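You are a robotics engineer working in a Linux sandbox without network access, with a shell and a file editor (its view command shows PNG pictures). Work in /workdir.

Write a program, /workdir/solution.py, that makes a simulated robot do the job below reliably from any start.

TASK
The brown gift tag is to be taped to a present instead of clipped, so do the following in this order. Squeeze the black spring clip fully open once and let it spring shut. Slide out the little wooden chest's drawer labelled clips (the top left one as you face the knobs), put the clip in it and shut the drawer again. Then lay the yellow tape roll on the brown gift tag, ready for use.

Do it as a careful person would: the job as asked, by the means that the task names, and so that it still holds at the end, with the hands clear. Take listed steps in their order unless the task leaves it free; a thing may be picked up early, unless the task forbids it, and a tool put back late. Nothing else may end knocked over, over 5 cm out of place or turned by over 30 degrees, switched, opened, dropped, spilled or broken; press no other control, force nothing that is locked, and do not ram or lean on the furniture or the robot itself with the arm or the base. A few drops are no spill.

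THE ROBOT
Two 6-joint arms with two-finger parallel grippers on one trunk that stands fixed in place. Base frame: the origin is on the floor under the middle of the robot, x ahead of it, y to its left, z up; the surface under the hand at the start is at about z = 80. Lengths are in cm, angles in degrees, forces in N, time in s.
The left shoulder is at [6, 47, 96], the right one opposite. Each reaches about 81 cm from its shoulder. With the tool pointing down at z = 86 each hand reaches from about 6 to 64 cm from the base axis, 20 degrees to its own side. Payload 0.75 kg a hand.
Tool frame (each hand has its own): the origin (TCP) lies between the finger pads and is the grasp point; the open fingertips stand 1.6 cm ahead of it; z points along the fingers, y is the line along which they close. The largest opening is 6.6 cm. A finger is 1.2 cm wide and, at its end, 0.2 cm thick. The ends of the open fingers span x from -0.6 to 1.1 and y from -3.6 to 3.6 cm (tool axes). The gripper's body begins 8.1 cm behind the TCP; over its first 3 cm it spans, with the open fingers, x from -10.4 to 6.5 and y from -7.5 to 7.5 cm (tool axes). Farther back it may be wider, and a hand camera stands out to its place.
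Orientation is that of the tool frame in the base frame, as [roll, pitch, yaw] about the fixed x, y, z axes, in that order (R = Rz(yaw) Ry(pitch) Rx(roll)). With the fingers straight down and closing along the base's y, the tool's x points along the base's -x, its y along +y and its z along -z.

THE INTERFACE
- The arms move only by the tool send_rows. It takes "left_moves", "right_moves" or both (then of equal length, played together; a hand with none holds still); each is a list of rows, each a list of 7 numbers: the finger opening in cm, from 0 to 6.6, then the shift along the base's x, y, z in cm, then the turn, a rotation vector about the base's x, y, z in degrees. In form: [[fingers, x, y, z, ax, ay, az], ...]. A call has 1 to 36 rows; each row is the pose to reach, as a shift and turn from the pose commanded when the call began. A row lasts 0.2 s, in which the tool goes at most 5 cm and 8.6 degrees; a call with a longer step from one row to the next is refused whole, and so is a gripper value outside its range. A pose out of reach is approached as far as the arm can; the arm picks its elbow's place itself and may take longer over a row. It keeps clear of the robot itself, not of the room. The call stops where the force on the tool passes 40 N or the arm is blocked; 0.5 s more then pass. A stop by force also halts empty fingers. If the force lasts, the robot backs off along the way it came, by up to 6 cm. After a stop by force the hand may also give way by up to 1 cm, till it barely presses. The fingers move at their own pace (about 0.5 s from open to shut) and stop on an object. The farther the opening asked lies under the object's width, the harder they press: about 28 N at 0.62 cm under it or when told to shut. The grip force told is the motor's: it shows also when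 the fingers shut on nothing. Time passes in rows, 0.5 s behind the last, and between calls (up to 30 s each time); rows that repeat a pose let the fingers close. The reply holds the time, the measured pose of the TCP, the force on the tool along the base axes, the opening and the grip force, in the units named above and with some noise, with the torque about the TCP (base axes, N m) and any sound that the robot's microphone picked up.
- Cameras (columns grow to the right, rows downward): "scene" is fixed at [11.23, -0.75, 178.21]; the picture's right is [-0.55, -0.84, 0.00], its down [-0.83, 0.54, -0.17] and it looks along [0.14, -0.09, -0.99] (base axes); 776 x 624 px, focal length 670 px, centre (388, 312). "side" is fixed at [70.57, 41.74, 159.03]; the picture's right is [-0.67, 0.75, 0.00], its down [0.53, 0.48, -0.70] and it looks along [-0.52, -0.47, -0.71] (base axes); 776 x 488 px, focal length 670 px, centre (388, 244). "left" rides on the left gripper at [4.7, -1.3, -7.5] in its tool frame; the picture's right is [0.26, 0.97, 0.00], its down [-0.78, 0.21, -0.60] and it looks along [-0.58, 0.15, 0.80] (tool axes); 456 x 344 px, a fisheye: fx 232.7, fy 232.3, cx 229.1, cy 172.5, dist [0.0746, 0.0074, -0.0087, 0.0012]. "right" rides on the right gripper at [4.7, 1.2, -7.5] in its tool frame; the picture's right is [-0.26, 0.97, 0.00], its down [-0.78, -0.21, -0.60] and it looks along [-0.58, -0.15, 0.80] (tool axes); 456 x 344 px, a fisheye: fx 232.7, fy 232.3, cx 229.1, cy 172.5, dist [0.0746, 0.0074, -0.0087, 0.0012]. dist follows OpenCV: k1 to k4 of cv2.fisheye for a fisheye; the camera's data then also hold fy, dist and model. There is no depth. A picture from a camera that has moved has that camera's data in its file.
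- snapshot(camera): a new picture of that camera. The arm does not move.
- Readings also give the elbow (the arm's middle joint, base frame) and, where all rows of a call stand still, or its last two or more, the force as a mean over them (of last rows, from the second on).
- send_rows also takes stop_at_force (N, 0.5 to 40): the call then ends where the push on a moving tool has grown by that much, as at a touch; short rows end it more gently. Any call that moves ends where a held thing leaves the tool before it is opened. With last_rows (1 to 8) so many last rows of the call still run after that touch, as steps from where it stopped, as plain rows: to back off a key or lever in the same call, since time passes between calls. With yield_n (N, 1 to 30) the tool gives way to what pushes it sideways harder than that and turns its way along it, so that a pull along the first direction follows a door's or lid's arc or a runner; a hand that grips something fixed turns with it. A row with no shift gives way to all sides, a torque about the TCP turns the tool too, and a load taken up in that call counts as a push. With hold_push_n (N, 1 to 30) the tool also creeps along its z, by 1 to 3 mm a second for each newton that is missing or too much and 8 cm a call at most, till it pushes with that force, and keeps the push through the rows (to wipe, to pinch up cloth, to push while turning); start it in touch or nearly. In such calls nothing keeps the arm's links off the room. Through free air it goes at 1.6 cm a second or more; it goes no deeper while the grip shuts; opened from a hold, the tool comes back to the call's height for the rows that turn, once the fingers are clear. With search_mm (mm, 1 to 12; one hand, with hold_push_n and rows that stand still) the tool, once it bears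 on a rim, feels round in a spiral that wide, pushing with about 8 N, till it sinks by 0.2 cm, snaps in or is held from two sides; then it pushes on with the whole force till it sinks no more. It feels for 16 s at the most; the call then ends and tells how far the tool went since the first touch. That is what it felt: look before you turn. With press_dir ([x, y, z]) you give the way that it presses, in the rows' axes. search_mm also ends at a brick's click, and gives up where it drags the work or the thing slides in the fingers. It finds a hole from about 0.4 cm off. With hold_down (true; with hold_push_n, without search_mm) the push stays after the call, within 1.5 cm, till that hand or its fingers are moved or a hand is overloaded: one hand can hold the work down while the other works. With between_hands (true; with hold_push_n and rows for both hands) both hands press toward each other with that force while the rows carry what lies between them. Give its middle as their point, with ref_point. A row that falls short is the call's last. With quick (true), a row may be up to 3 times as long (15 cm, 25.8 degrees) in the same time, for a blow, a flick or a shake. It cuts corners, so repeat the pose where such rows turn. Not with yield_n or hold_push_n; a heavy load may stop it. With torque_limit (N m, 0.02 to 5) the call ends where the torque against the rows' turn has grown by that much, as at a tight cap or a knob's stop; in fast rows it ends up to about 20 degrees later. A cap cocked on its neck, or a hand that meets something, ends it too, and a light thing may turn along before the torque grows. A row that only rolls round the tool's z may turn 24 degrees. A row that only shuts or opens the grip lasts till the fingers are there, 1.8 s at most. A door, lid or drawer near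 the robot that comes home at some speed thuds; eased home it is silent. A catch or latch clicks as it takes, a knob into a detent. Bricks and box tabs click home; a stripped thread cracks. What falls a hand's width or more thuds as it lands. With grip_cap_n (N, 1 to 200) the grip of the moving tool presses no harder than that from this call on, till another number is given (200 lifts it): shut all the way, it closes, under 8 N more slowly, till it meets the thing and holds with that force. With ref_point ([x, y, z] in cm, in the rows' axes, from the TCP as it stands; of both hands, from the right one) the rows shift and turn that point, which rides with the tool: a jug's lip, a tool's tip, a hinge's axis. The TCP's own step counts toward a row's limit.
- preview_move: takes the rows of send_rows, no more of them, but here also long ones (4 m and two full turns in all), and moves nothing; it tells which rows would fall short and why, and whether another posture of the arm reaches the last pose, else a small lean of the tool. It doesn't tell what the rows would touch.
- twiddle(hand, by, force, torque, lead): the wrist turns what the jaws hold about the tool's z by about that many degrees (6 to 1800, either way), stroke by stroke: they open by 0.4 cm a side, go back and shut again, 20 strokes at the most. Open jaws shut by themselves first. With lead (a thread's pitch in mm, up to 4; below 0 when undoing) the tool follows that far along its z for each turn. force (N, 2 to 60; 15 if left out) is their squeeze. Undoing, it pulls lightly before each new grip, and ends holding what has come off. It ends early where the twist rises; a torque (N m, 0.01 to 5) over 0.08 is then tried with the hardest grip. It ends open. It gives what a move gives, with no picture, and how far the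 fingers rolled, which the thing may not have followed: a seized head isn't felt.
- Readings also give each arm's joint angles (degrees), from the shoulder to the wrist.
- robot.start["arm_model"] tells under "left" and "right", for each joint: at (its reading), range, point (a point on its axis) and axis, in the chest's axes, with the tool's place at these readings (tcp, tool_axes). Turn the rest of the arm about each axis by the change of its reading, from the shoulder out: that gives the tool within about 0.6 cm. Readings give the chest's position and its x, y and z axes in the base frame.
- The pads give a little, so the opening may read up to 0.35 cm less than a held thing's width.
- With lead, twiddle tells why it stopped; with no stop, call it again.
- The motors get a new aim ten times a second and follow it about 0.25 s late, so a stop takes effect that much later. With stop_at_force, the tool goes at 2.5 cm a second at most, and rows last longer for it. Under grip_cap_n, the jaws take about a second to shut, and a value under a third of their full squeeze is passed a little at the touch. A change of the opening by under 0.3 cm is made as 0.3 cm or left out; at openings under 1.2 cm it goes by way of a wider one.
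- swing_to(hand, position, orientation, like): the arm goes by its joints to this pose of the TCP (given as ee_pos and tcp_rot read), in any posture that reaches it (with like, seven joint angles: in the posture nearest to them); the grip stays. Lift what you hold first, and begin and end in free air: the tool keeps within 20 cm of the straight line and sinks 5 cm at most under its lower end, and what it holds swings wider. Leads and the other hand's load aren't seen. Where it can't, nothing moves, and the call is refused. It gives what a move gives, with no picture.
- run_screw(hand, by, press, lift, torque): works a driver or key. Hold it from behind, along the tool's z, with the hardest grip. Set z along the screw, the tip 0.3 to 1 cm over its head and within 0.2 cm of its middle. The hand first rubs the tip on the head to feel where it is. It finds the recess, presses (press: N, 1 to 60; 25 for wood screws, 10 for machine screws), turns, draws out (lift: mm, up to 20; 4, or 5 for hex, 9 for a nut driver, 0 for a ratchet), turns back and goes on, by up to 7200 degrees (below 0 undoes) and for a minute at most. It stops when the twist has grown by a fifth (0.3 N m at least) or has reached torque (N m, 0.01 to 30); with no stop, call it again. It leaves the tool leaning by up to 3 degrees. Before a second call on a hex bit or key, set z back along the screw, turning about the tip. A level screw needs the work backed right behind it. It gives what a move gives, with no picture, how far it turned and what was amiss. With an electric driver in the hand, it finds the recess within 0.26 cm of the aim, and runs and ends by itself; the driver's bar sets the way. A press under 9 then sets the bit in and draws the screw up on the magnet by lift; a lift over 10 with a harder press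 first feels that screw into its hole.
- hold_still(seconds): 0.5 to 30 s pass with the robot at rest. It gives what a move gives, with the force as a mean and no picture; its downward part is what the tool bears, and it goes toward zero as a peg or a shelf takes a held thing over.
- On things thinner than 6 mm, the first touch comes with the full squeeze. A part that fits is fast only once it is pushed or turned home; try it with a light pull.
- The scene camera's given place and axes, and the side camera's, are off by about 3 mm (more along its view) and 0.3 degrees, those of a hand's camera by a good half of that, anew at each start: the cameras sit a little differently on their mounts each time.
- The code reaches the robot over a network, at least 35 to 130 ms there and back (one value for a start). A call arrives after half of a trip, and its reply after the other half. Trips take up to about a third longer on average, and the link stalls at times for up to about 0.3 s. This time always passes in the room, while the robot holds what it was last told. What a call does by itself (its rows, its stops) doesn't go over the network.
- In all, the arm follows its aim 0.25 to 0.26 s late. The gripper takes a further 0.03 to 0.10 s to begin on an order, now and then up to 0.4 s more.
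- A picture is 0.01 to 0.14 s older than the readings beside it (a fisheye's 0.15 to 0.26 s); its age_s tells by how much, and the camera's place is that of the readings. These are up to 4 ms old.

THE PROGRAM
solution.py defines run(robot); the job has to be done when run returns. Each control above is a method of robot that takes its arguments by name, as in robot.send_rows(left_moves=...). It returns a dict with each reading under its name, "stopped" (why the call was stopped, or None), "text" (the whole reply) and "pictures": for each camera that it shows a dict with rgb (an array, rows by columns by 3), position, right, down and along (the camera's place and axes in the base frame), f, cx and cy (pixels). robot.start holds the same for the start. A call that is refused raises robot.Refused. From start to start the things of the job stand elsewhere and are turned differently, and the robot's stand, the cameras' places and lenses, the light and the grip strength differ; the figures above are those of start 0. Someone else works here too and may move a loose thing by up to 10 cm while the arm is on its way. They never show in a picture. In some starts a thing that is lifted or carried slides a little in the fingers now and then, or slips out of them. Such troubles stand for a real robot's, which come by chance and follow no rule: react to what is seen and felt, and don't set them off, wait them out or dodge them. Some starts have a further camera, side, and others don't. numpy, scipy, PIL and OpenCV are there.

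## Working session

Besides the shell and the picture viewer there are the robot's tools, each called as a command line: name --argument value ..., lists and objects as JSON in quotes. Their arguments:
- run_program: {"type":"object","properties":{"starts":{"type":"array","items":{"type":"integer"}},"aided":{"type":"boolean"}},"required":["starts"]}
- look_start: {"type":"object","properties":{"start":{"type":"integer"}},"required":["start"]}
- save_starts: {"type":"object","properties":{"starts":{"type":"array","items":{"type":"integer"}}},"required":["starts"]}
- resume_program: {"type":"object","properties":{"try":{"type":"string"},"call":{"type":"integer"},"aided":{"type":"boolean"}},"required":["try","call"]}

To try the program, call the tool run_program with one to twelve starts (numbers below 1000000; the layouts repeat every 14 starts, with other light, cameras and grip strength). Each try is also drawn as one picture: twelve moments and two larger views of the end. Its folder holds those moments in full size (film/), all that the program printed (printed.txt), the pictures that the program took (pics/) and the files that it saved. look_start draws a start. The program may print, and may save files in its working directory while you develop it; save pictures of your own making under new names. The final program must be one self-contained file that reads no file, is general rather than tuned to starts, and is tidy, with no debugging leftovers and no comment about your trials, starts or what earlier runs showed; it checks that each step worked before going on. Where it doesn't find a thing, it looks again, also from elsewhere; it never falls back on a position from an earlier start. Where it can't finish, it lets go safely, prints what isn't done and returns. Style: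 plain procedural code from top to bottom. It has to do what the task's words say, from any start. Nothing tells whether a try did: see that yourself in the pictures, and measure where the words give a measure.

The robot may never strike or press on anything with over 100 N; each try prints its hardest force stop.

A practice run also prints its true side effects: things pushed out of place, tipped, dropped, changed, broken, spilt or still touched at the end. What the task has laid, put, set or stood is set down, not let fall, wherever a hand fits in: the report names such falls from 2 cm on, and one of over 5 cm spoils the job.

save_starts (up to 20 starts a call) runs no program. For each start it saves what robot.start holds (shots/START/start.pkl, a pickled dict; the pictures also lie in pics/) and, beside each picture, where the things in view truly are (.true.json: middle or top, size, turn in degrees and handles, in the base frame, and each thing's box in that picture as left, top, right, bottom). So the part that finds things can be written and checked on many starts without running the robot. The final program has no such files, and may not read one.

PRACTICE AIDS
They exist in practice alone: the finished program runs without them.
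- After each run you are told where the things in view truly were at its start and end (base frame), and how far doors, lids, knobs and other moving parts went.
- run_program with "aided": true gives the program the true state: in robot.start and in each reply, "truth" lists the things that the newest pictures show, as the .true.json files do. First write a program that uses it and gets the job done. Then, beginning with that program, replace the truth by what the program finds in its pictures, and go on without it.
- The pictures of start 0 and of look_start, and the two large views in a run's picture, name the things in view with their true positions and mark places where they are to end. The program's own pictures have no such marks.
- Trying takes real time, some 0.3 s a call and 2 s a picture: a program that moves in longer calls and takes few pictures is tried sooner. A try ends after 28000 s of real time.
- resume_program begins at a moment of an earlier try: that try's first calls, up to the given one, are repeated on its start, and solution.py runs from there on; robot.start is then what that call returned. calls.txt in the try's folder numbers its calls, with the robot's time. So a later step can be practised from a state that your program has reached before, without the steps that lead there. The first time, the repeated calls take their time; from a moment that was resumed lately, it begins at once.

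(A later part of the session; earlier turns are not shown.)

run_program --starts '[0,2,3,5,6,7]' --aided true

```text
start 0: the program ran to its end; ended at 43 s after 42 calls; force stops 0; side effects: none; picture: runs/007_start0/film.png
truly, at the start (base frame, cm): spring clip jaw middle [29.1, 16.0, 81.2], turned to -0.0 degrees (shut 0.0, open 28.0); clips drawer middle [56.6, 0.8, 90.9], slid to 0.0 (shut 0.0, open 10.5); spring clip middle [29.1, 16.0, 80.6], turned -90.0 degrees; yellow paper tape roll middle [27.0, -18.5, 80.7], turned -54.0 degrees; kraft gift tag middle [29.0, 16.0, 80.0], turned -90.0 degrees; buttons drawer middle [56.6, -10.0, 90.9], slid to 0.0 (shut 0.0, open 10.5); thread drawer middle [56.6, -20.8, 90.9], slid to 0.0 (shut 0.0, open 10.5); scrap dish middle [52.5, 13.5, 81.5], turned -90.0 degrees; little drawer chest middle [59.0, -10.0, 88.2], turned -90.0 degrees; magnets drawer middle [56.6, -10.0, 83.0], slid to 0.0 (shut 0.0, open 10.5); blocks drawer middle [56.6, 0.8, 83.0], slid to 0.0 (shut 0.0, open 10.5); masks drawer middle [56.6, -20.8, 83.0], slid to 0.0 (shut 0.0, open 10.5)
truly, at the end (base frame, cm): spring clip jaw middle [29.1, 16.0, 81.2], turned to -0.0 degrees (shut 0.0, open 28.0); clips drawer middle [56.6, 0.8, 90.9], slid to 0.0 (shut 0.0, open 10.5); spring clip middle [29.1, 16.0, 80.6], turned -90.0 degrees; yellow paper tape roll middle [35.2, -20.1, 80.7], turned -55.0 degrees; kraft gift tag middle [29.0, 16.0, 80.0], turned -90.0 degrees; scrap dish middle [52.5, 13.5, 81.5], turned -90.0 degrees; blocks drawer middle [56.6, 0.8, 83.0], slid to 0.0 (shut 0.0, open 10.5); buttons drawer middle [56.6, -10.0, 90.9], slid to 0.0 (shut 0.0, open 10.5); magnets drawer middle [56.6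, -10.0, 83.0], slid to 0.0 (shut 0.0, open 10.5); little drawer chest middle [59.0, -10.0, 88.2], turned -90.0 degrees; thread drawer middle [56.6, -20.8, 90.9], slid to 0.0 (shut 0.0, open 10.5); masks drawer middle [56.6, -20.8, 83.0], slid to 0.0 (shut 0.0, open 10.5); bent tweezers middle [57.7, 28.3, 81.0], turned 7.0 degrees; woodgrain stamp middle [62.0, 23.2, 80.4], turned -87.0 degrees; tweezers leg middle [57.3, 28.9, 80.7], turned to -0.0 degrees (shut 0.0, open 4.0); leaf card middle [58.0, 46.1, 80.2], turned -80.0 degrees
truly, parts that move: spring clip jaw turns from 0 (shut) to 28 (open) degrees: -0 at the start, -0 to -0 on the way, -0 at the end; clips drawer slides from 0 (shut) to 105 (open) mm: 0 at the start, 0 to 0 on the way, 0 at the end; buttons drawer slides from 0 (shut) to 105 (open) mm: 0 at the start, 0 to 0 on the way, 0 at the end; thread drawer slides from 0 (shut) to 105 (open) mm: 0 at the start, 0 to 0 on the way, 0 at the end; magnets drawer slides from 0 (shut) to 105 (open) mm: 0 at the start, 0 to 0 on the way, 0 at the end; blocks drawer slides from 0 (shut) to 105 (open) mm: 0 at the start, 0 to 0 on the way, 0 at the end; masks drawer slides from 0 (shut) to 105 (open) mm: 0 at the start, 0 to 0 on the way, 0 at the end; tweezers leg turns from 0 (shut) to 4 (open) degrees: -0 at the start, -0 to -0 on the way, -0 at the end
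cpu 0 s

start 2: the program ran to its end; ended at 41 s after 42 calls; force stops 0; side effects: none; picture: runs/007_start2/film.png
truly, at the start (base frame, cm): spring clip jaw middle [34.1, 21.0, 81.2], turned to -0.0 degrees (shut 0.0, open 28.0); clips drawer middle [61.6, 5.8, 90.9], slid to 0.0 (shut 0.0, open 10.5); spring clip middle [34.1, 21.0, 80.6], turned -90.0 degrees; yellow paper tape roll middle [30.8, -15.2, 80.7], turned 39.0 degrees; kraft gift tag middle [34.0, 21.0, 80.0], turned -90.0 degrees; buttons drawer middle [61.6, -5.0, 90.9], slid to 0.0 (shut 0.0, open 10.5); thread drawer middle [61.6, -15.8, 90.9], slid to 0.0 (shut 0.0, open 10.5); scrap dish middle [57.5, 18.5, 81.5], turned -90.0 degrees; wiping cloth middle [39.3, -32.7, 80.3], its own corners [[28.6, -23.0, 80.4], [29.4, -42.7, 80.3], [49.3, -42.0, 80.3], [48.5, -22.3, 80.4]], 100% lying open
truly, at the end (base frame, cm): spring clip jaw middle [34.1, 21.0, 81.2], turned to -0.0 degrees (shut 0.0, open 28.0); clips drawer middle [61.6, 5.8, 90.9], slid to 0.0 (shut 0.0, open 10.5); spring clip middle [34.1, 21.0, 80.6], turned -90.0 degrees; yellow paper tape roll middle [30.8, -15.2, 80.7], turned 39.0 degrees; kraft gift tag middle [34.0, 21.0, 80.0], turned -90.0 degrees; blocks drawer middle [61.6, 5.8, 83.0], slid to 0.0 (shut 0.0, open 10.5); buttons drawer middle [61.6, -5.0, 90.9], slid to 0.0 (shut 0.0, open 10.5); scrap dish middle [57.5, 18.5, 81.5], turned -90.0 degrees; magnets drawer middle [61.6, -5.0, 83.0], slid to 0.0 (shut 0.0, open 10.5); little drawer chest middle [64.0, -5.0, 88.2], turned -90.0 degrees; thread drawer middle [61.6, -15.8, 90.9], slid to 0.0 (shut 0.0, open 10.5); masks drawer middle [61.6, -15.8, 83.0], slid to 0.0 (shut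 0.0, open 10.5); wiping cloth middle [39.3, -32.7, 80.3], its own corners [[28.6, -23.0, 80.4], [29.4, -42.7, 80.3], [49.3, -42.0, 80.3], [48.5, -22.3, 80.4]], 100% lying open; bent tweezers middle [62.7, 33.3, 81.0], turned 7.0 degrees; woodgrain stamp middle [67.0, 28.2, 80.4], turned -87.0 degrees; tweezers leg middle [62.3, 33.9, 80.7], turned to -0.0 degrees (shut 0.0, open 4.0)
truly, parts that move: spring clip jaw turns from 0 (shut) to 28 (open) degrees: -0 at the start, -0 to -0 on the way, -0 at the end; clips drawer slides from 0 (shut) to 105 (open) mm: 0 at the start, 0 to 0 on the way, 0 at the end; buttons drawer slides from 0 (shut) to 105 (open) mm: 0 at the start, 0 to 0 on the way, 0 at the end; thread drawer slides from 0 (shut) to 105 (open) mm: 0 at the start, 0 to 0 on the way, 0 at the end; tweezers leg turns from 0 (shut) to 4 (open) degrees: -0 at the start, -0 to -0 on the way, -0 at the end; blocks drawer slides from 0 (shut) to 105 (open) mm: 0 at the start, 0 to 0 on the way, 0 at the end; magnets drawer slides from 0 (shut) to 105 (open) mm: 0 at the start, 0 to 0 on the way, 0 at the end; masks drawer slides from 0 (shut) to 105 (open) mm: 0 at the start, 0 to 0 on the way, 0 at the end
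cpu 0 s

start 3: the program ran to its end; ended at 43 s after 42 calls; force stops 0; side effects: none; picture: runs/007_start3/film.png
truly, at the start (base frame, cm): spring clip jaw middle [29.1, 21.0, 81.2], turned to -0.0 degrees (shut 0.0, open 28.0); clips drawer middle [56.6, 5.8, 90.9], slid to 0.0 (shut 0.0, open 10.5); spring clip middle [29.1, 21.0, 80.6], turned -90.0 degrees; yellow paper tape roll middle [43.8, -16.1, 80.7], turned 48.0 degrees; kraft gift tag middle [29.0, 21.0, 80.0], turned -90.0 degrees; buttons drawer middle [56.6, -5.0, 90.9], slid to 0.0 (shut 0.0, open 10.5); thread drawer middle [56.6, -15.8, 90.9], slid to 0.0 (shut 0.0, open 10.5); scrap dish middle [52.5, 18.5, 81.5], turned -90.0 degrees; little drawer chest middle [59.0, -5.0, 88.2], turned -90.0 degrees; blocks drawer middle [56.6, 5.8, 83.0], slid to 0.0 (shut 0.0, open 10.5); wiping cloth middle [34.3, -32.7, 80.3], its own corners [[23.6, -23.0, 80.4], [24.4, -42.7, 80.3], [44.3, -42.0, 80.3], [43.5, -22.3, 80.4]], 100% lying open; magnets drawer middle [56.6, -5.0, 83.0], slid to 0.0 (shut 0.0, open 10.5); masks drawer middle [56.6, -15.8, 83.0], slid to 0.0 (shut 0.0, open 10.5)
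truly, at the end (base frame, cm): spring clip jaw middle [29.1, 21.0, 81.2], turned to -0.0 degrees (shut 0.0, open 28.0); clips drawer middle [56.6, 5.8, 90.9], slid to 0.0 (shut 0.0, open 10.5); spring clip middle [29.1, 21.0, 80.6], turned -90.0 degrees; yellow paper tape roll middle [43.8, -16.1, 80.7], turned 48.0 degrees; kraft gift tag middle [29.0, 21.0, 80.0], turned -90.0 degrees; blocks drawer middle [56.6, 5.8, 83.0], slid to 0.0 (shut 0.0, open 10.5); buttons drawer middle [56.6, -5.0, 90.9], slid to 0.0 (shut 0.0, open 10.5); magnets drawer middle [56.6, -5.0, 83.0], slid to 0.0 (shut 0.0, open 10.5); scrap dish middle [52.5, 18.5, 81.5], turned -90.0 degrees; little drawer chest middle [59.0, -5.0, 88.2], turned -90.0 degrees; thread drawer middle [56.6, -15.8, 90.9], slid to 0.0 (shut 0.0, open 10.5); masks drawer middle [56.6, -15.8, 83.0], slid to 0.0 (shut 0.0, open 10.5); wiping cloth middle [34.3, -32.7, 80.3], its own corners [[23.6, -23.0, 80.4], [24.4, -42.7, 80.3], [44.3, -42.0, 80.3], [43.5, -22.3, 80.4]], 100% lying open; big acorn mask middle [52.2, 52.5, 80.2], turned -80.0 degrees; bent tweezers middle [57.7, 33.3, 81.0], turned 7.0 degrees; woodgrain stamp middle [62.0, 28.2, 80.4], turned -87.0 degrees
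truly, parts that move: spring clip jaw turns from 0 (shut) to 28 (open) degrees: -0 at the start, -0 to -0 on the way, -0 at the end; clips drawer slides from 0 (shut) to 105 (open) mm: 0 at the start, 0 to 0 on the way, 0 at the end; buttons drawer slides from 0 (shut) to 105 (open) mm: 0 at the start, 0 to 0 on the way, 0 at the end; thread drawer slides from 0 (shut) to 105 (open) mm: 0 at the start, 0 to 0 on the way, 0 at the end; blocks drawer slides from 0 (shut) to 105 (open) mm: 0 at the start, 0 to 0 on the way, 0 at the end; magnets drawer slides from 0 (shut) to 105 (open) mm: 0 at the start, 0 to 0 on the way, 0 at the end; masks drawer slides from 0 (shut) to 105 (open) mm: 0 at the start, 0 to 0 on the way, 0 at the end; tweezers leg turns from 0 (shut) to 4 (open) degrees: -0 at the start, -0 to -0 on the way, -0 at the end
cpu 0 s

start 5: the program ran to its end; ended at 38 s after 42 calls; force stops 0; side effects: none; picture: runs/007_start5/film.png
truly, at the start (base frame, cm): spring clip jaw middle [34.1, 21.0, 81.2], turned to -0.0 degrees (shut 0.0, open 28.0); clips drawer middle [61.6, 5.8, 90.9], slid to 0.0 (shut 0.0, open 10.5); spring clip middle [34.1, 21.0, 80.6], turned -90.0 degrees; yellow paper tape roll middle [37.3, -8.2, 80.7], turned -109.0 degrees; kraft gift tag middle [34.0, 21.0, 80.0], turned -90.0 degrees; wiping cloth middle [39.3, -32.7, 80.3], its own corners [[28.6, -23.0, 80.4], [29.4, -42.7, 80.3], [49.3, -42.0, 80.3], [48.5, -22.3, 80.4]], 100% lying open
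truly, at the end (base frame, cm): spring clip jaw middle [34.1, 21.0, 81.2], turned to -0.0 degrees (shut 0.0, open 28.0); clips drawer middle [61.6, 5.8, 90.9], slid to 0.0 (shut 0.0, open 10.5); spring clip middle [34.1, 21.0, 80.6], turned -90.0 degrees; yellow paper tape roll middle [37.3, -8.2, 80.7], turned -109.0 degrees; kraft gift tag middle [34.0, 21.0, 80.0], turned -90.0 degrees; buttons drawer middle [61.6, -5.0, 90.9], slid to 0.0 (shut 0.0, open 10.5); blocks drawer middle [61.6, 5.8, 83.0], slid to 0.0 (shut 0.0, open 10.5); magnets drawer middle [61.6, -5.0, 83.0], slid to 0.0 (shut 0.0, open 10.5); scrap dish middle [57.5, 18.5, 81.5], turned -90.0 degrees; little drawer chest middle [64.0, -5.0, 88.2], turned -90.0 degrees; thread drawer middle [61.6, -15.8, 90.9], slid to 0.0 (shut 0.0, open 10.5); masks drawer middle [61.6, -15.8, 83.0], slid to 0.0 (shut 0.0, open 10.5); wiping cloth middle [39.3, -32.7, 80.3], its own corners [[28.6, -23.0, 80.4], [29.4, -42.7, 80.3], [49.3, -42.0, 80.3], [48.5, -22.3, 80.4]], 100% lying open; bent tweezers middle [62.7, 33.3, 81.0], turned 7.0 degrees; woodgrain stamp middle [67.0, 28.2, 80.4], turned -87.0 degrees; tweezers leg middle [62.3, 33.9, 80.7], turned to -0.0 degrees (shut 0.0, open 4.0)
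truly, parts that move: spring clip jaw turns from 0 (shut) to 28 (open) degrees: -0 at the start, -0 to -0 on the way, -0 at the end; clips drawer slides from 0 (shut) to 105 (open) mm: 0 at the start, 0 to 0 on the way, 0 at the end; tweezers leg turns from 0 (shut) to 4 (open) degrees: -0 at the start, -0 to -0 on the way, -0 at the end; buttons drawer slides from 0 (shut) to 105 (open) mm: 0 at the start, 0 to 0 on the way, 0 at the end; blocks drawer slides from 0 (shut) to 105 (open) mm: 0 at the start, 0 to 0 on the way, 0 at the end; magnets drawer slides from 0 (shut) to 105 (open) mm: 0 at the start, 0 to 0 on the way, 0 at the end; thread drawer slides from 0 (shut) to 105 (open) mm: 0 at the start, 0 to 0 on the way, 0 at the end; masks drawer slides from 0 (shut) to 105 (open) mm: 0 at the start, 0 to 0 on the way, 0 at the end
cpu 0 s

start 6: the program ran to its end; ended at 42 s after 42 calls; force stops 0; side effects: none; picture: runs/007_start6/film.png
truly, at the start (base frame, cm): spring clip jaw middle [34.1, 16.0, 81.2], turned to -0.0 degrees (shut 0.0, open 28.0); clips drawer middle [61.6, 0.8, 90.9], slid to 0.0 (shut 0.0, open 10.5); spring clip middle [34.1, 16.0, 80.6], turned -90.0 degrees; yellow paper tape roll middle [29.1, -11.6, 80.7], turned -164.0 degrees; kraft gift tag middle [34.0, 16.0, 80.0], turned -90.0 degrees; buttons drawer middle [61.6, -10.0, 90.9], slid to 0.0 (shut 0.0, open 10.5); thread drawer middle [61.6, -20.8, 90.9], slid to 0.0 (shut 0.0, open 10.5); scrap dish middle [57.5, 13.5, 81.5], turned -90.0 degrees
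truly, at the end (base frame, cm): spring clip jaw middle [34.1, 16.0, 81.2], turned to -0.0 degrees (shut 0.0, open 28.0); clips drawer middle [61.6, 0.8, 90.9], slid to 0.0 (shut 0.0, open 10.5); spring clip middle [34.1, 16.0, 80.6], turned -90.0 degrees; yellow paper tape roll middle [29.1, -11.6, 80.7], turned -164.0 degrees; kraft gift tag middle [34.0, 16.0, 80.0], turned -90.0 degrees; scrap dish middle [57.5, 13.5, 81.5], turned -90.0 degrees; blocks drawer middle [61.6, 0.8, 83.0], slid to 0.0 (shut 0.0, open 10.5); buttons drawer middle [61.6, -10.0, 90.9], slid to 0.0 (shut 0.0, open 10.5); magnets drawer middle [61.6, -10.0, 83.0], slid to 0.0 (shut 0.0, open 10.5); little drawer chest middle [64.0, -10.0, 88.2], turned -90.0 degrees; thread drawer middle [61.6, -20.8, 90.9], slid to 0.0 (shut 0.0, open 10.5); masks drawer middle [61.6, -20.8, 83.0], slid to 0.0 (shut 0.0, open 10.5); bent tweezers middle [62.7, 28.3, 81.0], turned 7.0 degrees; tweezers leg middle [62.3, 28.9, 80.7], turned to -0.0 degrees (shut 0.0, open 4.0); woodgrain stamp middle [67.0, 23.2, 80.4], turned -87.0 degrees; wiping cloth middle [39.3, -37.7, 80.3], its own corners [[28.6, -28.0, 80.4], [29.4, -47.8, 80.3], [49.3, -47.0, 80.3], [48.5, -27.3, 80.4]], 100% lying open
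truly, parts that move: spring clip jaw turns from 0 (shut) to 28 (open) degrees: -0 at the start, -0 to -0 on the way, -0 at the end; clips drawer slides from 0 (shut) to 105 (open) mm: 0 at the start, 0 to 0 on the way, 0 at the end; buttons drawer slides from 0 (shut) to 105 (open) mm: 0 at the start, 0 to 0 on the way, 0 at the end; thread drawer slides from 0 (shut) to 105 (open) mm: 0 at the start, 0 to 0 on the way, 0 at the end; blocks drawer slides from 0 (shut) to 105 (open) mm: 0 at the start, 0 to 0 on the way, 0 at the end; tweezers leg turns from 0 (shut) to 4 (open) degrees: -0 at the start, -0 to -0 on the way, -0 at the end; magnets drawer slides from 0 (shut) to 105 (open) mm: 0 at the start, 0 to 0 on the way, 0 at the end; masks drawer slides from 0 (shut) to 105 (open) mm: 0 at the start, 0 to 0 on the way, 0 at the end
cpu 0 s

start 7: the program ran to its end; ended at 41 s after 42 calls; force stops 0; side effects: none; picture: runs/007_start7/film.png
truly, at the start (base frame, cm): spring clip jaw middle [29.1, 26.0, 81.2], turned to -0.0 degrees (shut 0.0, open 28.0); clips drawer middle [56.6, 10.8, 90.9], slid to 0.0 (shut 0.0, open 10.5); spring clip middle [29.1, 26.0, 80.6], turned -90.0 degrees; yellow paper tape roll middle [43.9, -2.6, 80.7], turned 106.0 degrees; kraft gift tag middle [29.0, 26.0, 80.0], turned -90.0 degrees; scrap dish middle [52.5, 23.5, 81.5], turned -90.0 degrees; wiping cloth middle [34.3, -27.7, 80.3], its own corners [[23.6, -18.0, 80.4], [24.4, -37.7, 80.3], [44.3, -37.0, 80.3], [43.5, -17.3, 80.4]], 100% lying open; bent tweezers middle [57.7, 38.3, 81.0], turned 7.0 degrees; tweezers leg middle [57.3, 38.9, 80.7], turned to -0.0 degrees (shut 0.0, open 4.0)
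truly, at the end (base frame, cm): spring clip jaw middle [29.1, 26.0, 81.2], turned to -0.0 degrees (shut 0.0, open 28.0); clips drawer middle [56.6, 10.8, 90.9], slid to 0.0 (shut 0.0, open 10.5); spring clip middle [29.1, 26.0, 80.6], turned -90.0 degrees; yellow paper tape roll middle [43.9, -2.6, 80.7], turned 106.0 degrees; kraft gift tag middle [29.0, 26.0, 80.0], turned -90.0 degrees; buttons drawer middle [56.6, 0.0, 90.9], slid to 0.0 (shut 0.0, open 10.5); magnets drawer middle [56.6, 0.0, 83.0], slid to 0.0 (shut 0.0, open 10.5); blocks drawer middle [56.6, 10.8, 83.0], slid to 0.0 (shut 0.0, open 10.5); thread drawer middle [56.6, -10.8, 90.9], slid to 0.0 (shut 0.0, open 10.5); little drawer chest middle [59.0, 0.0, 88.2], turned -90.0 degrees; masks drawer middle [56.6, -10.8, 83.0], slid to 0.0 (shut 0.0, open 10.5); scrap dish middle [52.5, 23.5, 81.5], turned -90.0 degrees; wiping cloth middle [34.3, -27.7, 80.3], its own corners [[23.6, -18.0, 80.4], [24.4, -37.7, 80.3], [44.3, -37.0, 80.3], [43.5, -17.3, 80.4]], 100% lying open; bent tweezers middle [57.7, 38.3, 81.0], turned 7.0 degrees; tweezers leg middle [57.3, 38.9, 80.7], turned to -0.0 degrees (shut 0.0, open 4.0); big acorn mask middle [52.2, 57.5, 80.2], turned -80.0 degrees
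truly, parts that move: spring clip jaw turns from 0 (shut) to 28 (open) degrees: -0 at the start, -0 to -0 on the way, -0 at the end; clips drawer slides from 0 (shut) to 105 (open) mm: 0 at the start, 0 to 0 on the way, 0 at the end; tweezers leg turns from 0 (shut) to 4 (open) degrees: -0 at the start, -0 to -0 on the way, -0 at the end; buttons drawer slides from 0 (shut) to 105 (open) mm: 0 at the start, 0 to 0 on the way, 0 at the end; blocks drawer slides from 0 (shut) to 105 (open) mm: 0 at the start, 0 to 0 on the way, 0 at the end; magnets drawer slides from 0 (shut) to 105 (open) mm: 0 at the start, 0 to 0 on the way, 0 at the end; thread drawer slides from 0 (shut) to 105 (open) mm: 0 at the start, 0 to 0 on the way, 0 at the end; masks drawer slides from 0 (shut) to 105 (open) mm: 0 at the start, 0 to 0 on the way, 0 at the end
cpu 0 s
```

```bash
cd /workdir; ls; ls runs src dev; cat src/00_head.py src/10_geom.py src/20_move.py
```

```text
dev
pics
runs
shots
solution.py
src
start0
dev:
c.png
cal_fing.py
cal_fing2.py
cam.py
crop.py
e1.py
e2.py
e3.py
e4.py
e5.py
fit1.py
fit2.py
fit3.py
fit4.py
fit5.py
head.py
kin.py
lib0.py
m1.png
m2.png
m3.png
m4.png
mont.py
ortho.py
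summ.py
v.png
v2.png
view.py
wrap.py
zoom.py

runs:
002_start1
003_start1
004_start1
005_start1
006_start1
007_start0
007_start2
007_start3
007_start5
007_start6
007_start7

src:
00_head.py
10_geom.py
20_move.py
30_see.py
"""Squeeze the spring clip, put it away in the clips drawer, and lay the tape roll on the gift tag.

Lengths are in cm, angles in degrees, forces in N. A pose is a 4 x 4 matrix in the base frame.
"""
import itertools

import cv2
import numpy as np
from numpy.linalg import inv, norm
from scipy.ndimage import map_coordinates
from scipy.spatial.transform import Rotation

TABLE = 80.0
WIDE = 6.6
TIP = np.array([0.35, 0.0, 1.67])

# The clip: x runs from its mouth to its levers, y along its hinge, z up from its base plate.
CLIP_PROFILE = np.array([[-2.2, 0.0], [2.4, 0.0], [2.4, 0.08], [0.3, 0.08], [0.55, 0.6], [0.35, 1.3],
                         [2.4, 1.8], [2.4, 1.88], [-0.3, 1.2], [-2.2, 0.15]])
CLIP_WIDTH = 3.2

TAPE_RADIUS, TAPE_HEIGHT = 2.4, 1.5
TAG_RIM = np.array([[-4, -2.3], [2.95, -2.3], [4, -1.22], [4, 1.22], [2.95, 2.3], [-4, 2.3]])

# The chest: the origin is the head of its top left knob with the drawer shut; x points into
# the chest, y to the left and z up.
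KNOB_HEIGHT = 11.2
DRAWER_PLACES = np.array([[0, -10.8 * column, -7.9 * row] for row in range(2) for column in range(3)])
LABEL = np.array([[1.45, -2.52, 2.08], [1.45, 2.52, 2.08], [1.45, 2.52, 3.54], [1.45, -2.52, 3.54]])


# ---------------------------------------------------------------- frames

def rot(degrees):
    """Rotation matrix of a rotation vector."""
    return cv2.Rodrigues(np.radians(np.asarray(degrees, float)))[0]


def rotvec(matrix):
    return np.degrees(Rotation.from_matrix(matrix[:3, :3]).as_rotvec())


def frame(position=(0, 0, 0), axes=np.eye(3)):
    pose = np.eye(4)
    pose[:3, :3], pose[:3, 3] = axes, position
    return pose


def nudge(step):
    """Frame of a shift followed by a rotation vector."""
    return frame(step[:3], rot(step[3:]))


def apply(pose, points):
    return np.asarray(points, float) @ pose[:3, :3].T + pose[:3, 3]


def gap(start, end):
    """Shift and turn from one pose to another, in base axes."""
    return np.r_[end[:3, 3] - start[:3, 3], rotvec(end[:3, :3] @ start[:3, :3].T)]


def heading(vector):
    return np.degrees(np.arctan2(vector[1], vector[0]))


def leaning(yaw, tilt):
    """Tool axes with the fingers down, swung by tilt toward the heading yaw."""
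    return rot([0, 0, yaw]) @ rot([0, -tilt, 0]) @ np.diag([-1.0, 1.0, -1.0])


# ---------------------------------------------------------------- arms

def read(hand, reply):
    """Take over a reply's readings of this hand."""
    name = hand["name"]
    axes = Rotation.from_euler("xyz", reply[name + "_tcp_rot"], degrees=True).as_matrix()
    hand["read"] = frame(reply[name + "_ee_pos"], axes)
    hand["joints"] = np.delete(reply[name + "_joint angles"], 2)
    hand["opening"] = reply[name + "_opening"]
    hand["stopped"] = reply["stopped"]


def new_hand(robot, name):
    model = robot.start["arm_model"][name]
    trunk = frame(robot.start["chest position"], np.transpose(robot.start["chest axes"]))
    hand = {"robot": robot, "name": name, "side": 1 if name == "left" else -1, "grip": WIDE,
            "zero": np.delete(model["at"], 2), "range": np.delete(model["range"], 2, 0),
            "pivots": apply(trunk, np.delete(model["point"], 2, 0)),
            "axes": np.delete(model["axis"], 2, 0) @ trunk[:3, :3].T,
            "home": trunk @ frame(model["tcp"], np.transpose(model["tool_axes"]))}
    read(hand, robot.start)
    return hand


def kinematics(hand, joints):
    """The tool's pose at these joint angles, and its shift and turn for a degree of each joint."""
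    link, pivots, axes = np.eye(4), [], []
    for pivot, axis, angle in zip(hand["pivots"], hand["axes"], joints - hand["zero"]):
        pivots.append(apply(link, pivot))
        axes.append(link[:3, :3] @ axis)
        turn = rot(axis * angle)
        link = link @ frame(pivot - turn @ pivot, turn)
    pose = link @ hand["home"]
    return pose, np.vstack([np.radians(np.cross(axes, pose[:3, 3] - pivots)).T, np.transpose(axes)])


def joints_for(hand, pose, joints):
    """Joint angles for a pose, near the given ones; None where it is out of reach."""
    weights = np.repeat([1, 0.3], 3)
    for _ in range(30):
        now, slope = kinematics(hand, joints)
        miss, slope = gap(now, pose) * weights, slope * weights[:, None]
        if abs(miss).max() < 0.01:
            return joints
        step = np.linalg.solve(slope.T @ slope + 2e-4 * np.eye(6), slope.T @ miss)
        joints = np.clip(joints + step * min(1, 25 / abs(step).max()), *hand["range"].T)
    return None


def send(hand, step, speed=3.5, rest=0, **options):
    """Shift and turn the commanded pose by step, in even rows of at most speed."""
    count = int(np.ceil(max(1, norm(step[:3]) / speed, norm(step[3:]) / min(8, 3 * speed))))
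    for done in range(0, count, 30):
        shares = np.arange(1, min(30, count - done) + 1) / count
        rows = [[hand["grip"], *map(float, share * step)] for share in shares]
        read(hand, hand["robot"].send_rows(**{hand["name"] + "_moves": rows + rows[-1:] * rest}, **options))
        if hand["stopped"]:
            return False
    return True
```

```bash
cd /workdir; cat src/30_see.py dev/wrap.py dev/e5.py dev/view.py; cat dev/kin.py dev/cal_fing2.py
```

```text
# ---------------------------------------------------------------- pictures

def project(view, points):
    """Pixels of points given in the base frame."""
    q = apply(inv(view["pose"]), points)
    x, y, z = q[..., 0], q[..., 1], q[..., 2]
    if view.get("model") == "fisheye":
        radius = np.hypot(x, y) + 1e-9
        angle = np.minimum(np.arctan2(radius, z), 1.6)
        scale = angle * np.polyval(np.r_[view["dist"][::-1], 1], angle ** 2) / radius
    else:
        scale = 1 / np.maximum(z, 1e-3)
    return np.stack([view["f"] * scale * x + view["cx"],
                     view.get("fy", view["f"]) * scale * y + view["cy"]], -1)


def sample(image, pixels, outside=np.nan):
    """The image's values at fractional pixels."""
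    return map_coordinates(image, [pixels[..., 1], pixels[..., 0]], order=1, cval=outside)


def channel(view, weights):
    """A weighted sum of the logarithms of red, green and blue, so blind to exposure."""
    smooth = cv2.GaussianBlur(view["rgb"].astype(np.float32), (0, 0), 0.6)
    return np.log(smooth + 20) @ np.float32(weights)


def rim_points(face, spacing=0.2):
    """Points all round a polygon, and the way the rim runs at each."""
    points, ways = [], []
    for a, b in zip(face, np.roll(face, -1, 0)):
        count = max(1, int(round(norm(b - a) / spacing)))
        points.append(a + np.outer((np.arange(count) + 0.5) / count, b - a))
        ways.append(np.tile((b - a) / norm(b - a), (count, 1)))
    return np.vstack(points), np.vstack(ways)


def outline(view, faces, pose):
    """Points of a shape that lie on its silhouette, with their outward normals in the picture."""
    points, ways = (np.vstack(part) for part in zip(*map(rim_points, faces)))
    pixels = project(view, apply(pose, points))
    normals = (project(view, apply(pose, points + 0.01 * ways)) - pixels)[:, ::-1] * [1, -1]
    normals /= norm(normals, axis=1, keepdims=True) + 1e-9
    corner = pixels.min(0) - 3
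    zoom = min(6.0, 900 / (pixels.max(0) - corner).max())
    mask = np.zeros(((pixels.max(0) - corner + 3) * zoom).astype(int)[::-1], np.float32)
    for face in faces:
        rim = np.vstack([a + np.outer(np.arange(8) / 8, b - a) for a, b in zip(face, np.roll(face, -1, 0))])
        cv2.fillPoly(mask, [np.int32((project(view, apply(pose, rim)) - corner) * zoom * 16)], 1.0, shift=4)
    ahead, behind = (sample(mask, (pixels - corner) * zoom + 2.5 * way * normals, 0) > 0.5 for way in (1, -1))
    keep = ahead != behind
    return points[keep], np.where(ahead[:, None], -normals, normals)[keep]


def align(view, image, faces, pose, spread, reaches, floor, usable=None):
    """Fit a shape that is lower in the image than its surroundings, starting from a pose.

    spread: how far the pose may be off, along and about its own axes. reaches: the search
    widths in pixels, one for each round. floor: the least step in the image that is an edge.
    Returns the pose and the share of the visible outline that lies on an edge.
    """
    step, share = np.zeros(6), 0.0
    for reach in reaches:
        points, normals = outline(view, faces, pose @ nudge(step))
        pixels = project(view, apply(pose @ nudge(step), points))
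        seen = sample(view["hidden"], pixels, 1) < 0.5
        if usable is not None:
            seen &= usable(points)
        if seen.sum() < 12:
            return pose, 0.0
        points, normals, pixels = points[seen], normals[seen], pixels[seen]
        offsets = np.arange(-reach - 1, reach + 1.01, 0.25)
        profile = sample(image, pixels[:, None] + offsets[:, None] * normals[:, None])
        rise = np.nan_to_num(profile[:, 8:] - profile[:, :-8])
        offsets = offsets[4:-4]
        best = np.argmax(rise * (1 - 0.5 * (offsets / reach) ** 2), 1)
        height = rise[np.arange(len(best)), best]
        near = np.maximum(rise - 0.6 * height[:, None], 0) * (abs(offsets - offsets[best, None]) <= 2)
        found = (near @ offsets) / (near.sum(1) + 1e-9)
        edges = pixels + found[:, None] * normals
        trust = np.clip(height / floor - 0.5, 0, 1) * min(1.0, 60 / len(points))

        def misses(trial):
            return ((project(view, apply(pose @ nudge(trial), points)) - edges) * normals).sum(1)

        for _ in range(4):
            miss = misses(step)
            slope = np.array([misses(step + 0.01 * unit) - miss for unit in np.eye(6)]).T * 100
            slack = max(0.5, reach / 3)
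            weight = trust / (slack ** 2 + miss ** 2)
            prior = 1 / np.square(spread)
            step = step - np.linalg.solve((slope.T * weight) @ slope + np.diag(prior),
                                          (slope.T * weight) @ miss + prior * step)
        share = np.mean((abs(misses(step)) < 1.0) & (height > floor)) * min(1.0, seen.mean() / 0.5)
    return pose @ nudge(step), share




# ---- dev harness: records every call
import pickle as _pk, time as _tm, traceback as _tb
class _Log:
    def __init__(s, robot):
        s._r=robot; s.start=robot.start; s.Refused=robot.Refused; s.log=[('start',{},s._strip(robot.start))]; s.tag=None
    def _strip(s,r):
        r=dict(r); r.pop('text',None)
        r['pictures']={c:{k:v for k,v in p.items() if k!='rgb'} for c,p in r.get('pictures',{}).items()}
        return r
    def __getattr__(s,n):
        f=getattr(s._r,n)
        def g(**k):
            r=f(**k); q=s._strip(r); q['where']=[x.name for x in _tb.extract_stack()[:-1] if x.filename.endswith('solution.py')][2:]
            s.log.append((n,k,q)); return r
        return g
_run=run
def run(robot):
    L=_Log(robot); t=_tm.process_time()
    try: _run(L)
    finally:
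        _pk.dump(L.log,open('log.pkl','wb')); print('cpu %.0f s'%(_tm.process_time()-t))
def go(hand,p,R,n=2):
    for k in range(n): send(hand,gap(hand['read'],frame(p,R)))
def run(robot):
    L=new_hand(robot,'left');R=new_hand(robot,'right')
    T={t['name']:t for t in robot.start['truth']}
    K=np.array(T['clips drawer']['handles'][0]); C=np.array(T['kraft gift tag']['centre']); P=np.array(T['yellow paper tape roll']['centre']); P[2]=80
    shot=lambda h: robot.snapshot(camera=h['name'])
    go(R,[28,-42,108],leaning(0,0),1)
    go(L,[28,42,108],leaning(0,0),1)
    robot.snapshot(camera='scene')
    go(L,[30,12,104],leaning(-20,50),1); shot(L)
    go(L,K+[-9,0,4],leaning(0,45)); shot(L)
    go(L,K+[-4,0,2],leaning(0,45)); shot(L)
    go(L,K+[-9,2,6],leaning(-35,28)); shot(L)
    go(L,K+[-12,0,0],leaning(-30,25)); shot(L)
    go(L,C+[-1.5,0,11],leaning(0,10)); shot(L)
    go(L,C+[-1,0,5],leaning(0,10)); shot(L)
    go(L,C+[-1,0,12],leaning(0,10),1)
    go(L,[31,8,90],rot([-45,0,0])@leaning(0,0)); shot(L)
    go(L,[28,42,108],leaning(0,0),1)
    go(R,[30,-15,104],leaning(15,50),1); shot(R)
    go(R,K+[-9,-10.8,4],leaning(0,45)); shot(R)
    go(R,P+[-6,-4,13],leaning(35,25),1); shot(R)
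    go(R,P+[-3,-2,8],leaning(35,25)); shot(R)
    go(R,[30,-8,95],leaning(35,25),1)
    go(R,[33,2,89],rot([45,0,0])@leaning(0,0)@rot([0,0,15])); shot(R)
import pickle,sys,cv2,glob,numpy as np
# view.py out ncol scale gamma files...
out,n,sc,g=sys.argv[1],int(sys.argv[2]),float(sys.argv[3]),float(sys.argv[4])
ims=[]
for f in sys.argv[5:]:
    if f.endswith('pkl'):
        r=pickle.load(open(f,'rb')); im=list(r['pictures'].values())[0]['rgb'][:,:,::-1]
    else: im=cv2.imread(f)
    im=(255*(im/255.)**g).astype(np.uint8)
    s=sc*456/im.shape[1]
    im=cv2.resize(im,None,fx=s,fy=s,interpolation=cv2.INTER_CUBIC if s>1 else cv2.INTER_AREA)
    cv2.putText(im,'/'.join(f.split('/')[1:])[:-4].replace('pics/',''),(5,15),0,0.5,(0,0,255),1); ims.append(im)
h=max(i.shape[0] for i in ims); w=max(i.shape[1] for i in ims)
ims=[np.pad(i,((0,h-i.shape[0]),(0,w-i.shape[1]),(0,0))) for i in ims]
while len(ims)%n: ims.append(ims[0]*0)
cv2.imwrite(out,np.vstack([np.hstack(ims[i:i+n]) for i in range(0,len(ims),n)]))
import numpy as np, pickle, cv2
def rot(v): return cv2.Rodrigues(np.radians(np.asarray(v,float)))[0]
def rvec(R):
    from scipy.spatial.transform import Rotation
    return np.degrees(Rotation.from_matrix(R).as_rotvec())
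DOWN=np.diag([-1.,1.,-1.])
J=[0,1,3,4,5,6]
def arm(st,h):
    m=st['arm_model'][h]; c=np.array(st['chest position'])
    return dict(at=np.array(m['at'])[J],rng=np.array(m['range'])[J],pt=np.array(m['point'])[J]+c,ax=np.array(m['axis'])[J],tcp=np.array(m['tcp'])+c,R=np.array(m['tool_axes']).T)
def fk(a,q):
    R=np.eye(3);t=np.zeros(3);P=[];A=[]
    for p,x,d in zip(a['pt'],a['ax'],q-a['at']):
        P.append(R@p+t);A.append(R@x)
        Q=rot(x*d); t=t+R@(p-Q@p); R=R@Q
    return R@a['tcp']+t,R@a['R'],np.array(P),np.array(A)
def ik(a,p,R,q):
    q=np.array(q,float)
    for i in range(60):
        t,Q,P,A=fk(a,q)
        e=np.r_[p-t,rvec(R@Q.T)*0.3]
        if np.abs(e).max()<0.02: break
        M=np.vstack([np.cross(A,t-P).T*np.pi/180,A.T*0.3])
        d=np.linalg.solve(M.T@M+1e-3*np.eye(6),M.T@e)
        q=np.clip(q+d*min(1,20/np.abs(d).max()),a['rng'][:,0],a['rng'][:,1])
    return q,np.abs(e).max()
def path(a,q,p,R,n=10):
    t,Q,_,_=fk(a,q); w=rvec(R@Q.T); worst=0
    for k in range(1,n+1):
        q,e=ik(a,t+(p-t)*k/n,rot(w*k/n)@Q,q); worst=max(worst,e)
    return q,worst
exec(open('dev/head.py').read()); exec(open('src/10_geom.py').read()); exec(open('src/30_see.py').read())
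import pickle,glob
from scipy.optimize import least_squares
np.set_printoptions(precision=2,suppress=True)
def tool(st,h): return frame(st[h+'_ee_pos'],Rotation.from_euler('xyz',st[h+'_tcp_rot'],degrees=True).as_matrix())
def cam(v): return frame(v['position'],np.array([v['right'],v['down'],v['along']]).T)
for f in sorted(glob.glob('runs/00[36]*/*left.pkl'))[::2]:
    r=pickle.load(open(f,'rb')); print(f[5:],(inv(tool(r['read'],'left'))@cam(r['pictures']['left']))[:3,3],r['read']['left_opening'])
V0=np.array([[0.9,0,2.15],[0.07,0,2.12],[-2.4,0.78,-4.9],[2.06,0.55,-3.38],[2.06,2.15,-3.38],[0.9,0.15,2.15]])
def fingers(V,op=6.6):
    F=[]
    for s in(-1,1):
        W=(V+[0,op/2,0])*[1,s,1]
        F+=[W[[0,1,2,3]],W[[0,5,4,3]]]
    return F
views=[]
for s in range(20):
    st=pickle.load(open(f'shots/{s}/start.pkl','rb'))
    for h in('left','right'):
        v=dict(st['pictures'][h]); v['pose']=inv(tool(st,h))@cam(v); v['hidden']=np.zeros(v['rgb'].shape[:2],np.float32); v['im']=np.exp(channel(v,[1,0,0]))/255; v['n']=(s,h); views.append(v)
# edges: (a, b, fractions)
E=[(0,1,np.linspace(.2,.8,5)),(1,2,np.linspace(.03,.55,12)),(5,4,np.linspace(.04,.6,12))]
def pts(V): return np.vstack([(V[a]+np.outer(t,V[b]-V[a])+[0,3.3,0])*[1,s,1] for s in(-1,1) for a,b,t in E])
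def tang(V): return np.vstack([np.tile((V[b]-V[a])*[1,s,1],(len(t),1)) for s in(-1,1) for a,b,t in E])
V=V0.copy(); X=np.zeros((40,3))
for i,v in enumerate(views):
    X[i]=align(v,v['im'],fingers(V),frame([0,0,0]),[.3,.3,.2,.01,.01,.01],[12,8,4],0.05,lambda p:p[:,2]>0)[0][:3,3]
for reach in (5,3,2,2):
    D=[]
    for v,x in zip(views,X):
        u=project(v,pts(V)+x); n=(project(v,pts(V)+x+.01*tang(V))-u)[:,::-1]*[1,-1]; n/=norm(n,axis=1,keepdims=True)
        for k,s in enumerate((-1,1)):
            c=project(v,np.array([0.4,s*3.6,0.5])+x); sl=slice(29*k,29*k+29)
            n[sl]*=np.sign(((u[sl]-c)*n[sl]).sum(1))[:,None]
        o=np.arange(-reach-1,reach+1.01,.25); pr=sample(v['im'],u[:,None]+o[:,None]*n[:,None]); ri=np.nan_to_num(pr[:,8:]-pr[:,:-8]); o=o[4:-4]
        b=ri.argmax(1); hgt=ri.max(1); near=np.maximum(ri-.6*hgt[:,None],0)*(abs(o-o[b,None])<=2); fo=near@o/(near.sum(1)+1e-9)
        D.append((u+fo[:,None]*n,n,hgt>0.12))
    def mk(y):
        W=V0.copy(); W[0,[0,2]]=y[0:2]; W[1,[0,2]]=y[2:4]; W[5,[0,2]]=y[0:2]; W[5,1]=y[4]; W[2,[0,1]]=y[5:7]; W[4,[0,1]]=y[7:9]; W[3,0]=y[7]; W[[0,1],1]=y[9]; return W
    def res(z):
        W=mk(z[:10]); Xs=z[10:].reshape(-1,3); P=pts(W)
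        return np.concatenate([((project(v,P+x)-d[0])*d[1]).sum(1)*d[2]/.4 for v,x,d in zip(views,Xs,D)]+[Xs.ravel()/.3,Xs.mean(0)*300,[z[9]*1000]])
    r=least_squares(res,np.r_[V[0,[0,2]],V[1,[0,2]],V[5,1],V[2,:2],V[4,:2],0,X.ravel()],loss='soft_l1',max_nfev=15)
    V=mk(r.x[:10]); X=r.x[10:].reshape(-1,3); print(np.median(abs(r.fun))*.4)
print(V); print(X[::2].mean(0),X[1::2].mean(0),X.std(0)); print(X[:6])
```

```bash
cd /workdir; ls runs/007_start0 runs/007_start0/pics; python dev/view.py dev/v.png 4 0.9 1 runs/007_start0/pics/*.png; nproc; free -g
```

```text
runs/007_start0:
calls.txt
film
film.png
log.pkl
pics
printed.txt
solution.py

runs/007_start0/pics:
000_left.json
000_left.png
000_right.json
000_right.png
000_scene.json
000_scene.png
000_side.json
000_side.png
004_scene.json
004_scene.png
006_left.json
006_left.png
010_left.json
010_left.png
013_left.json
013_left.png
016_left.json
016_left.png
020_left.json
020_left.png
023_left.json
023_left.png
027_left.json
027_left.png
031_left.json
031_left.png
035_right.json
035_right.png
038_right.json
038_right.png
041_right.json
041_right.png
044_right.json
044_right.png
049_right.json
049_right.png
2
               total        used        free      shared  buff/cache   available
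Mem:               3           0           3           0           0           3
Swap:              0           0           0
```

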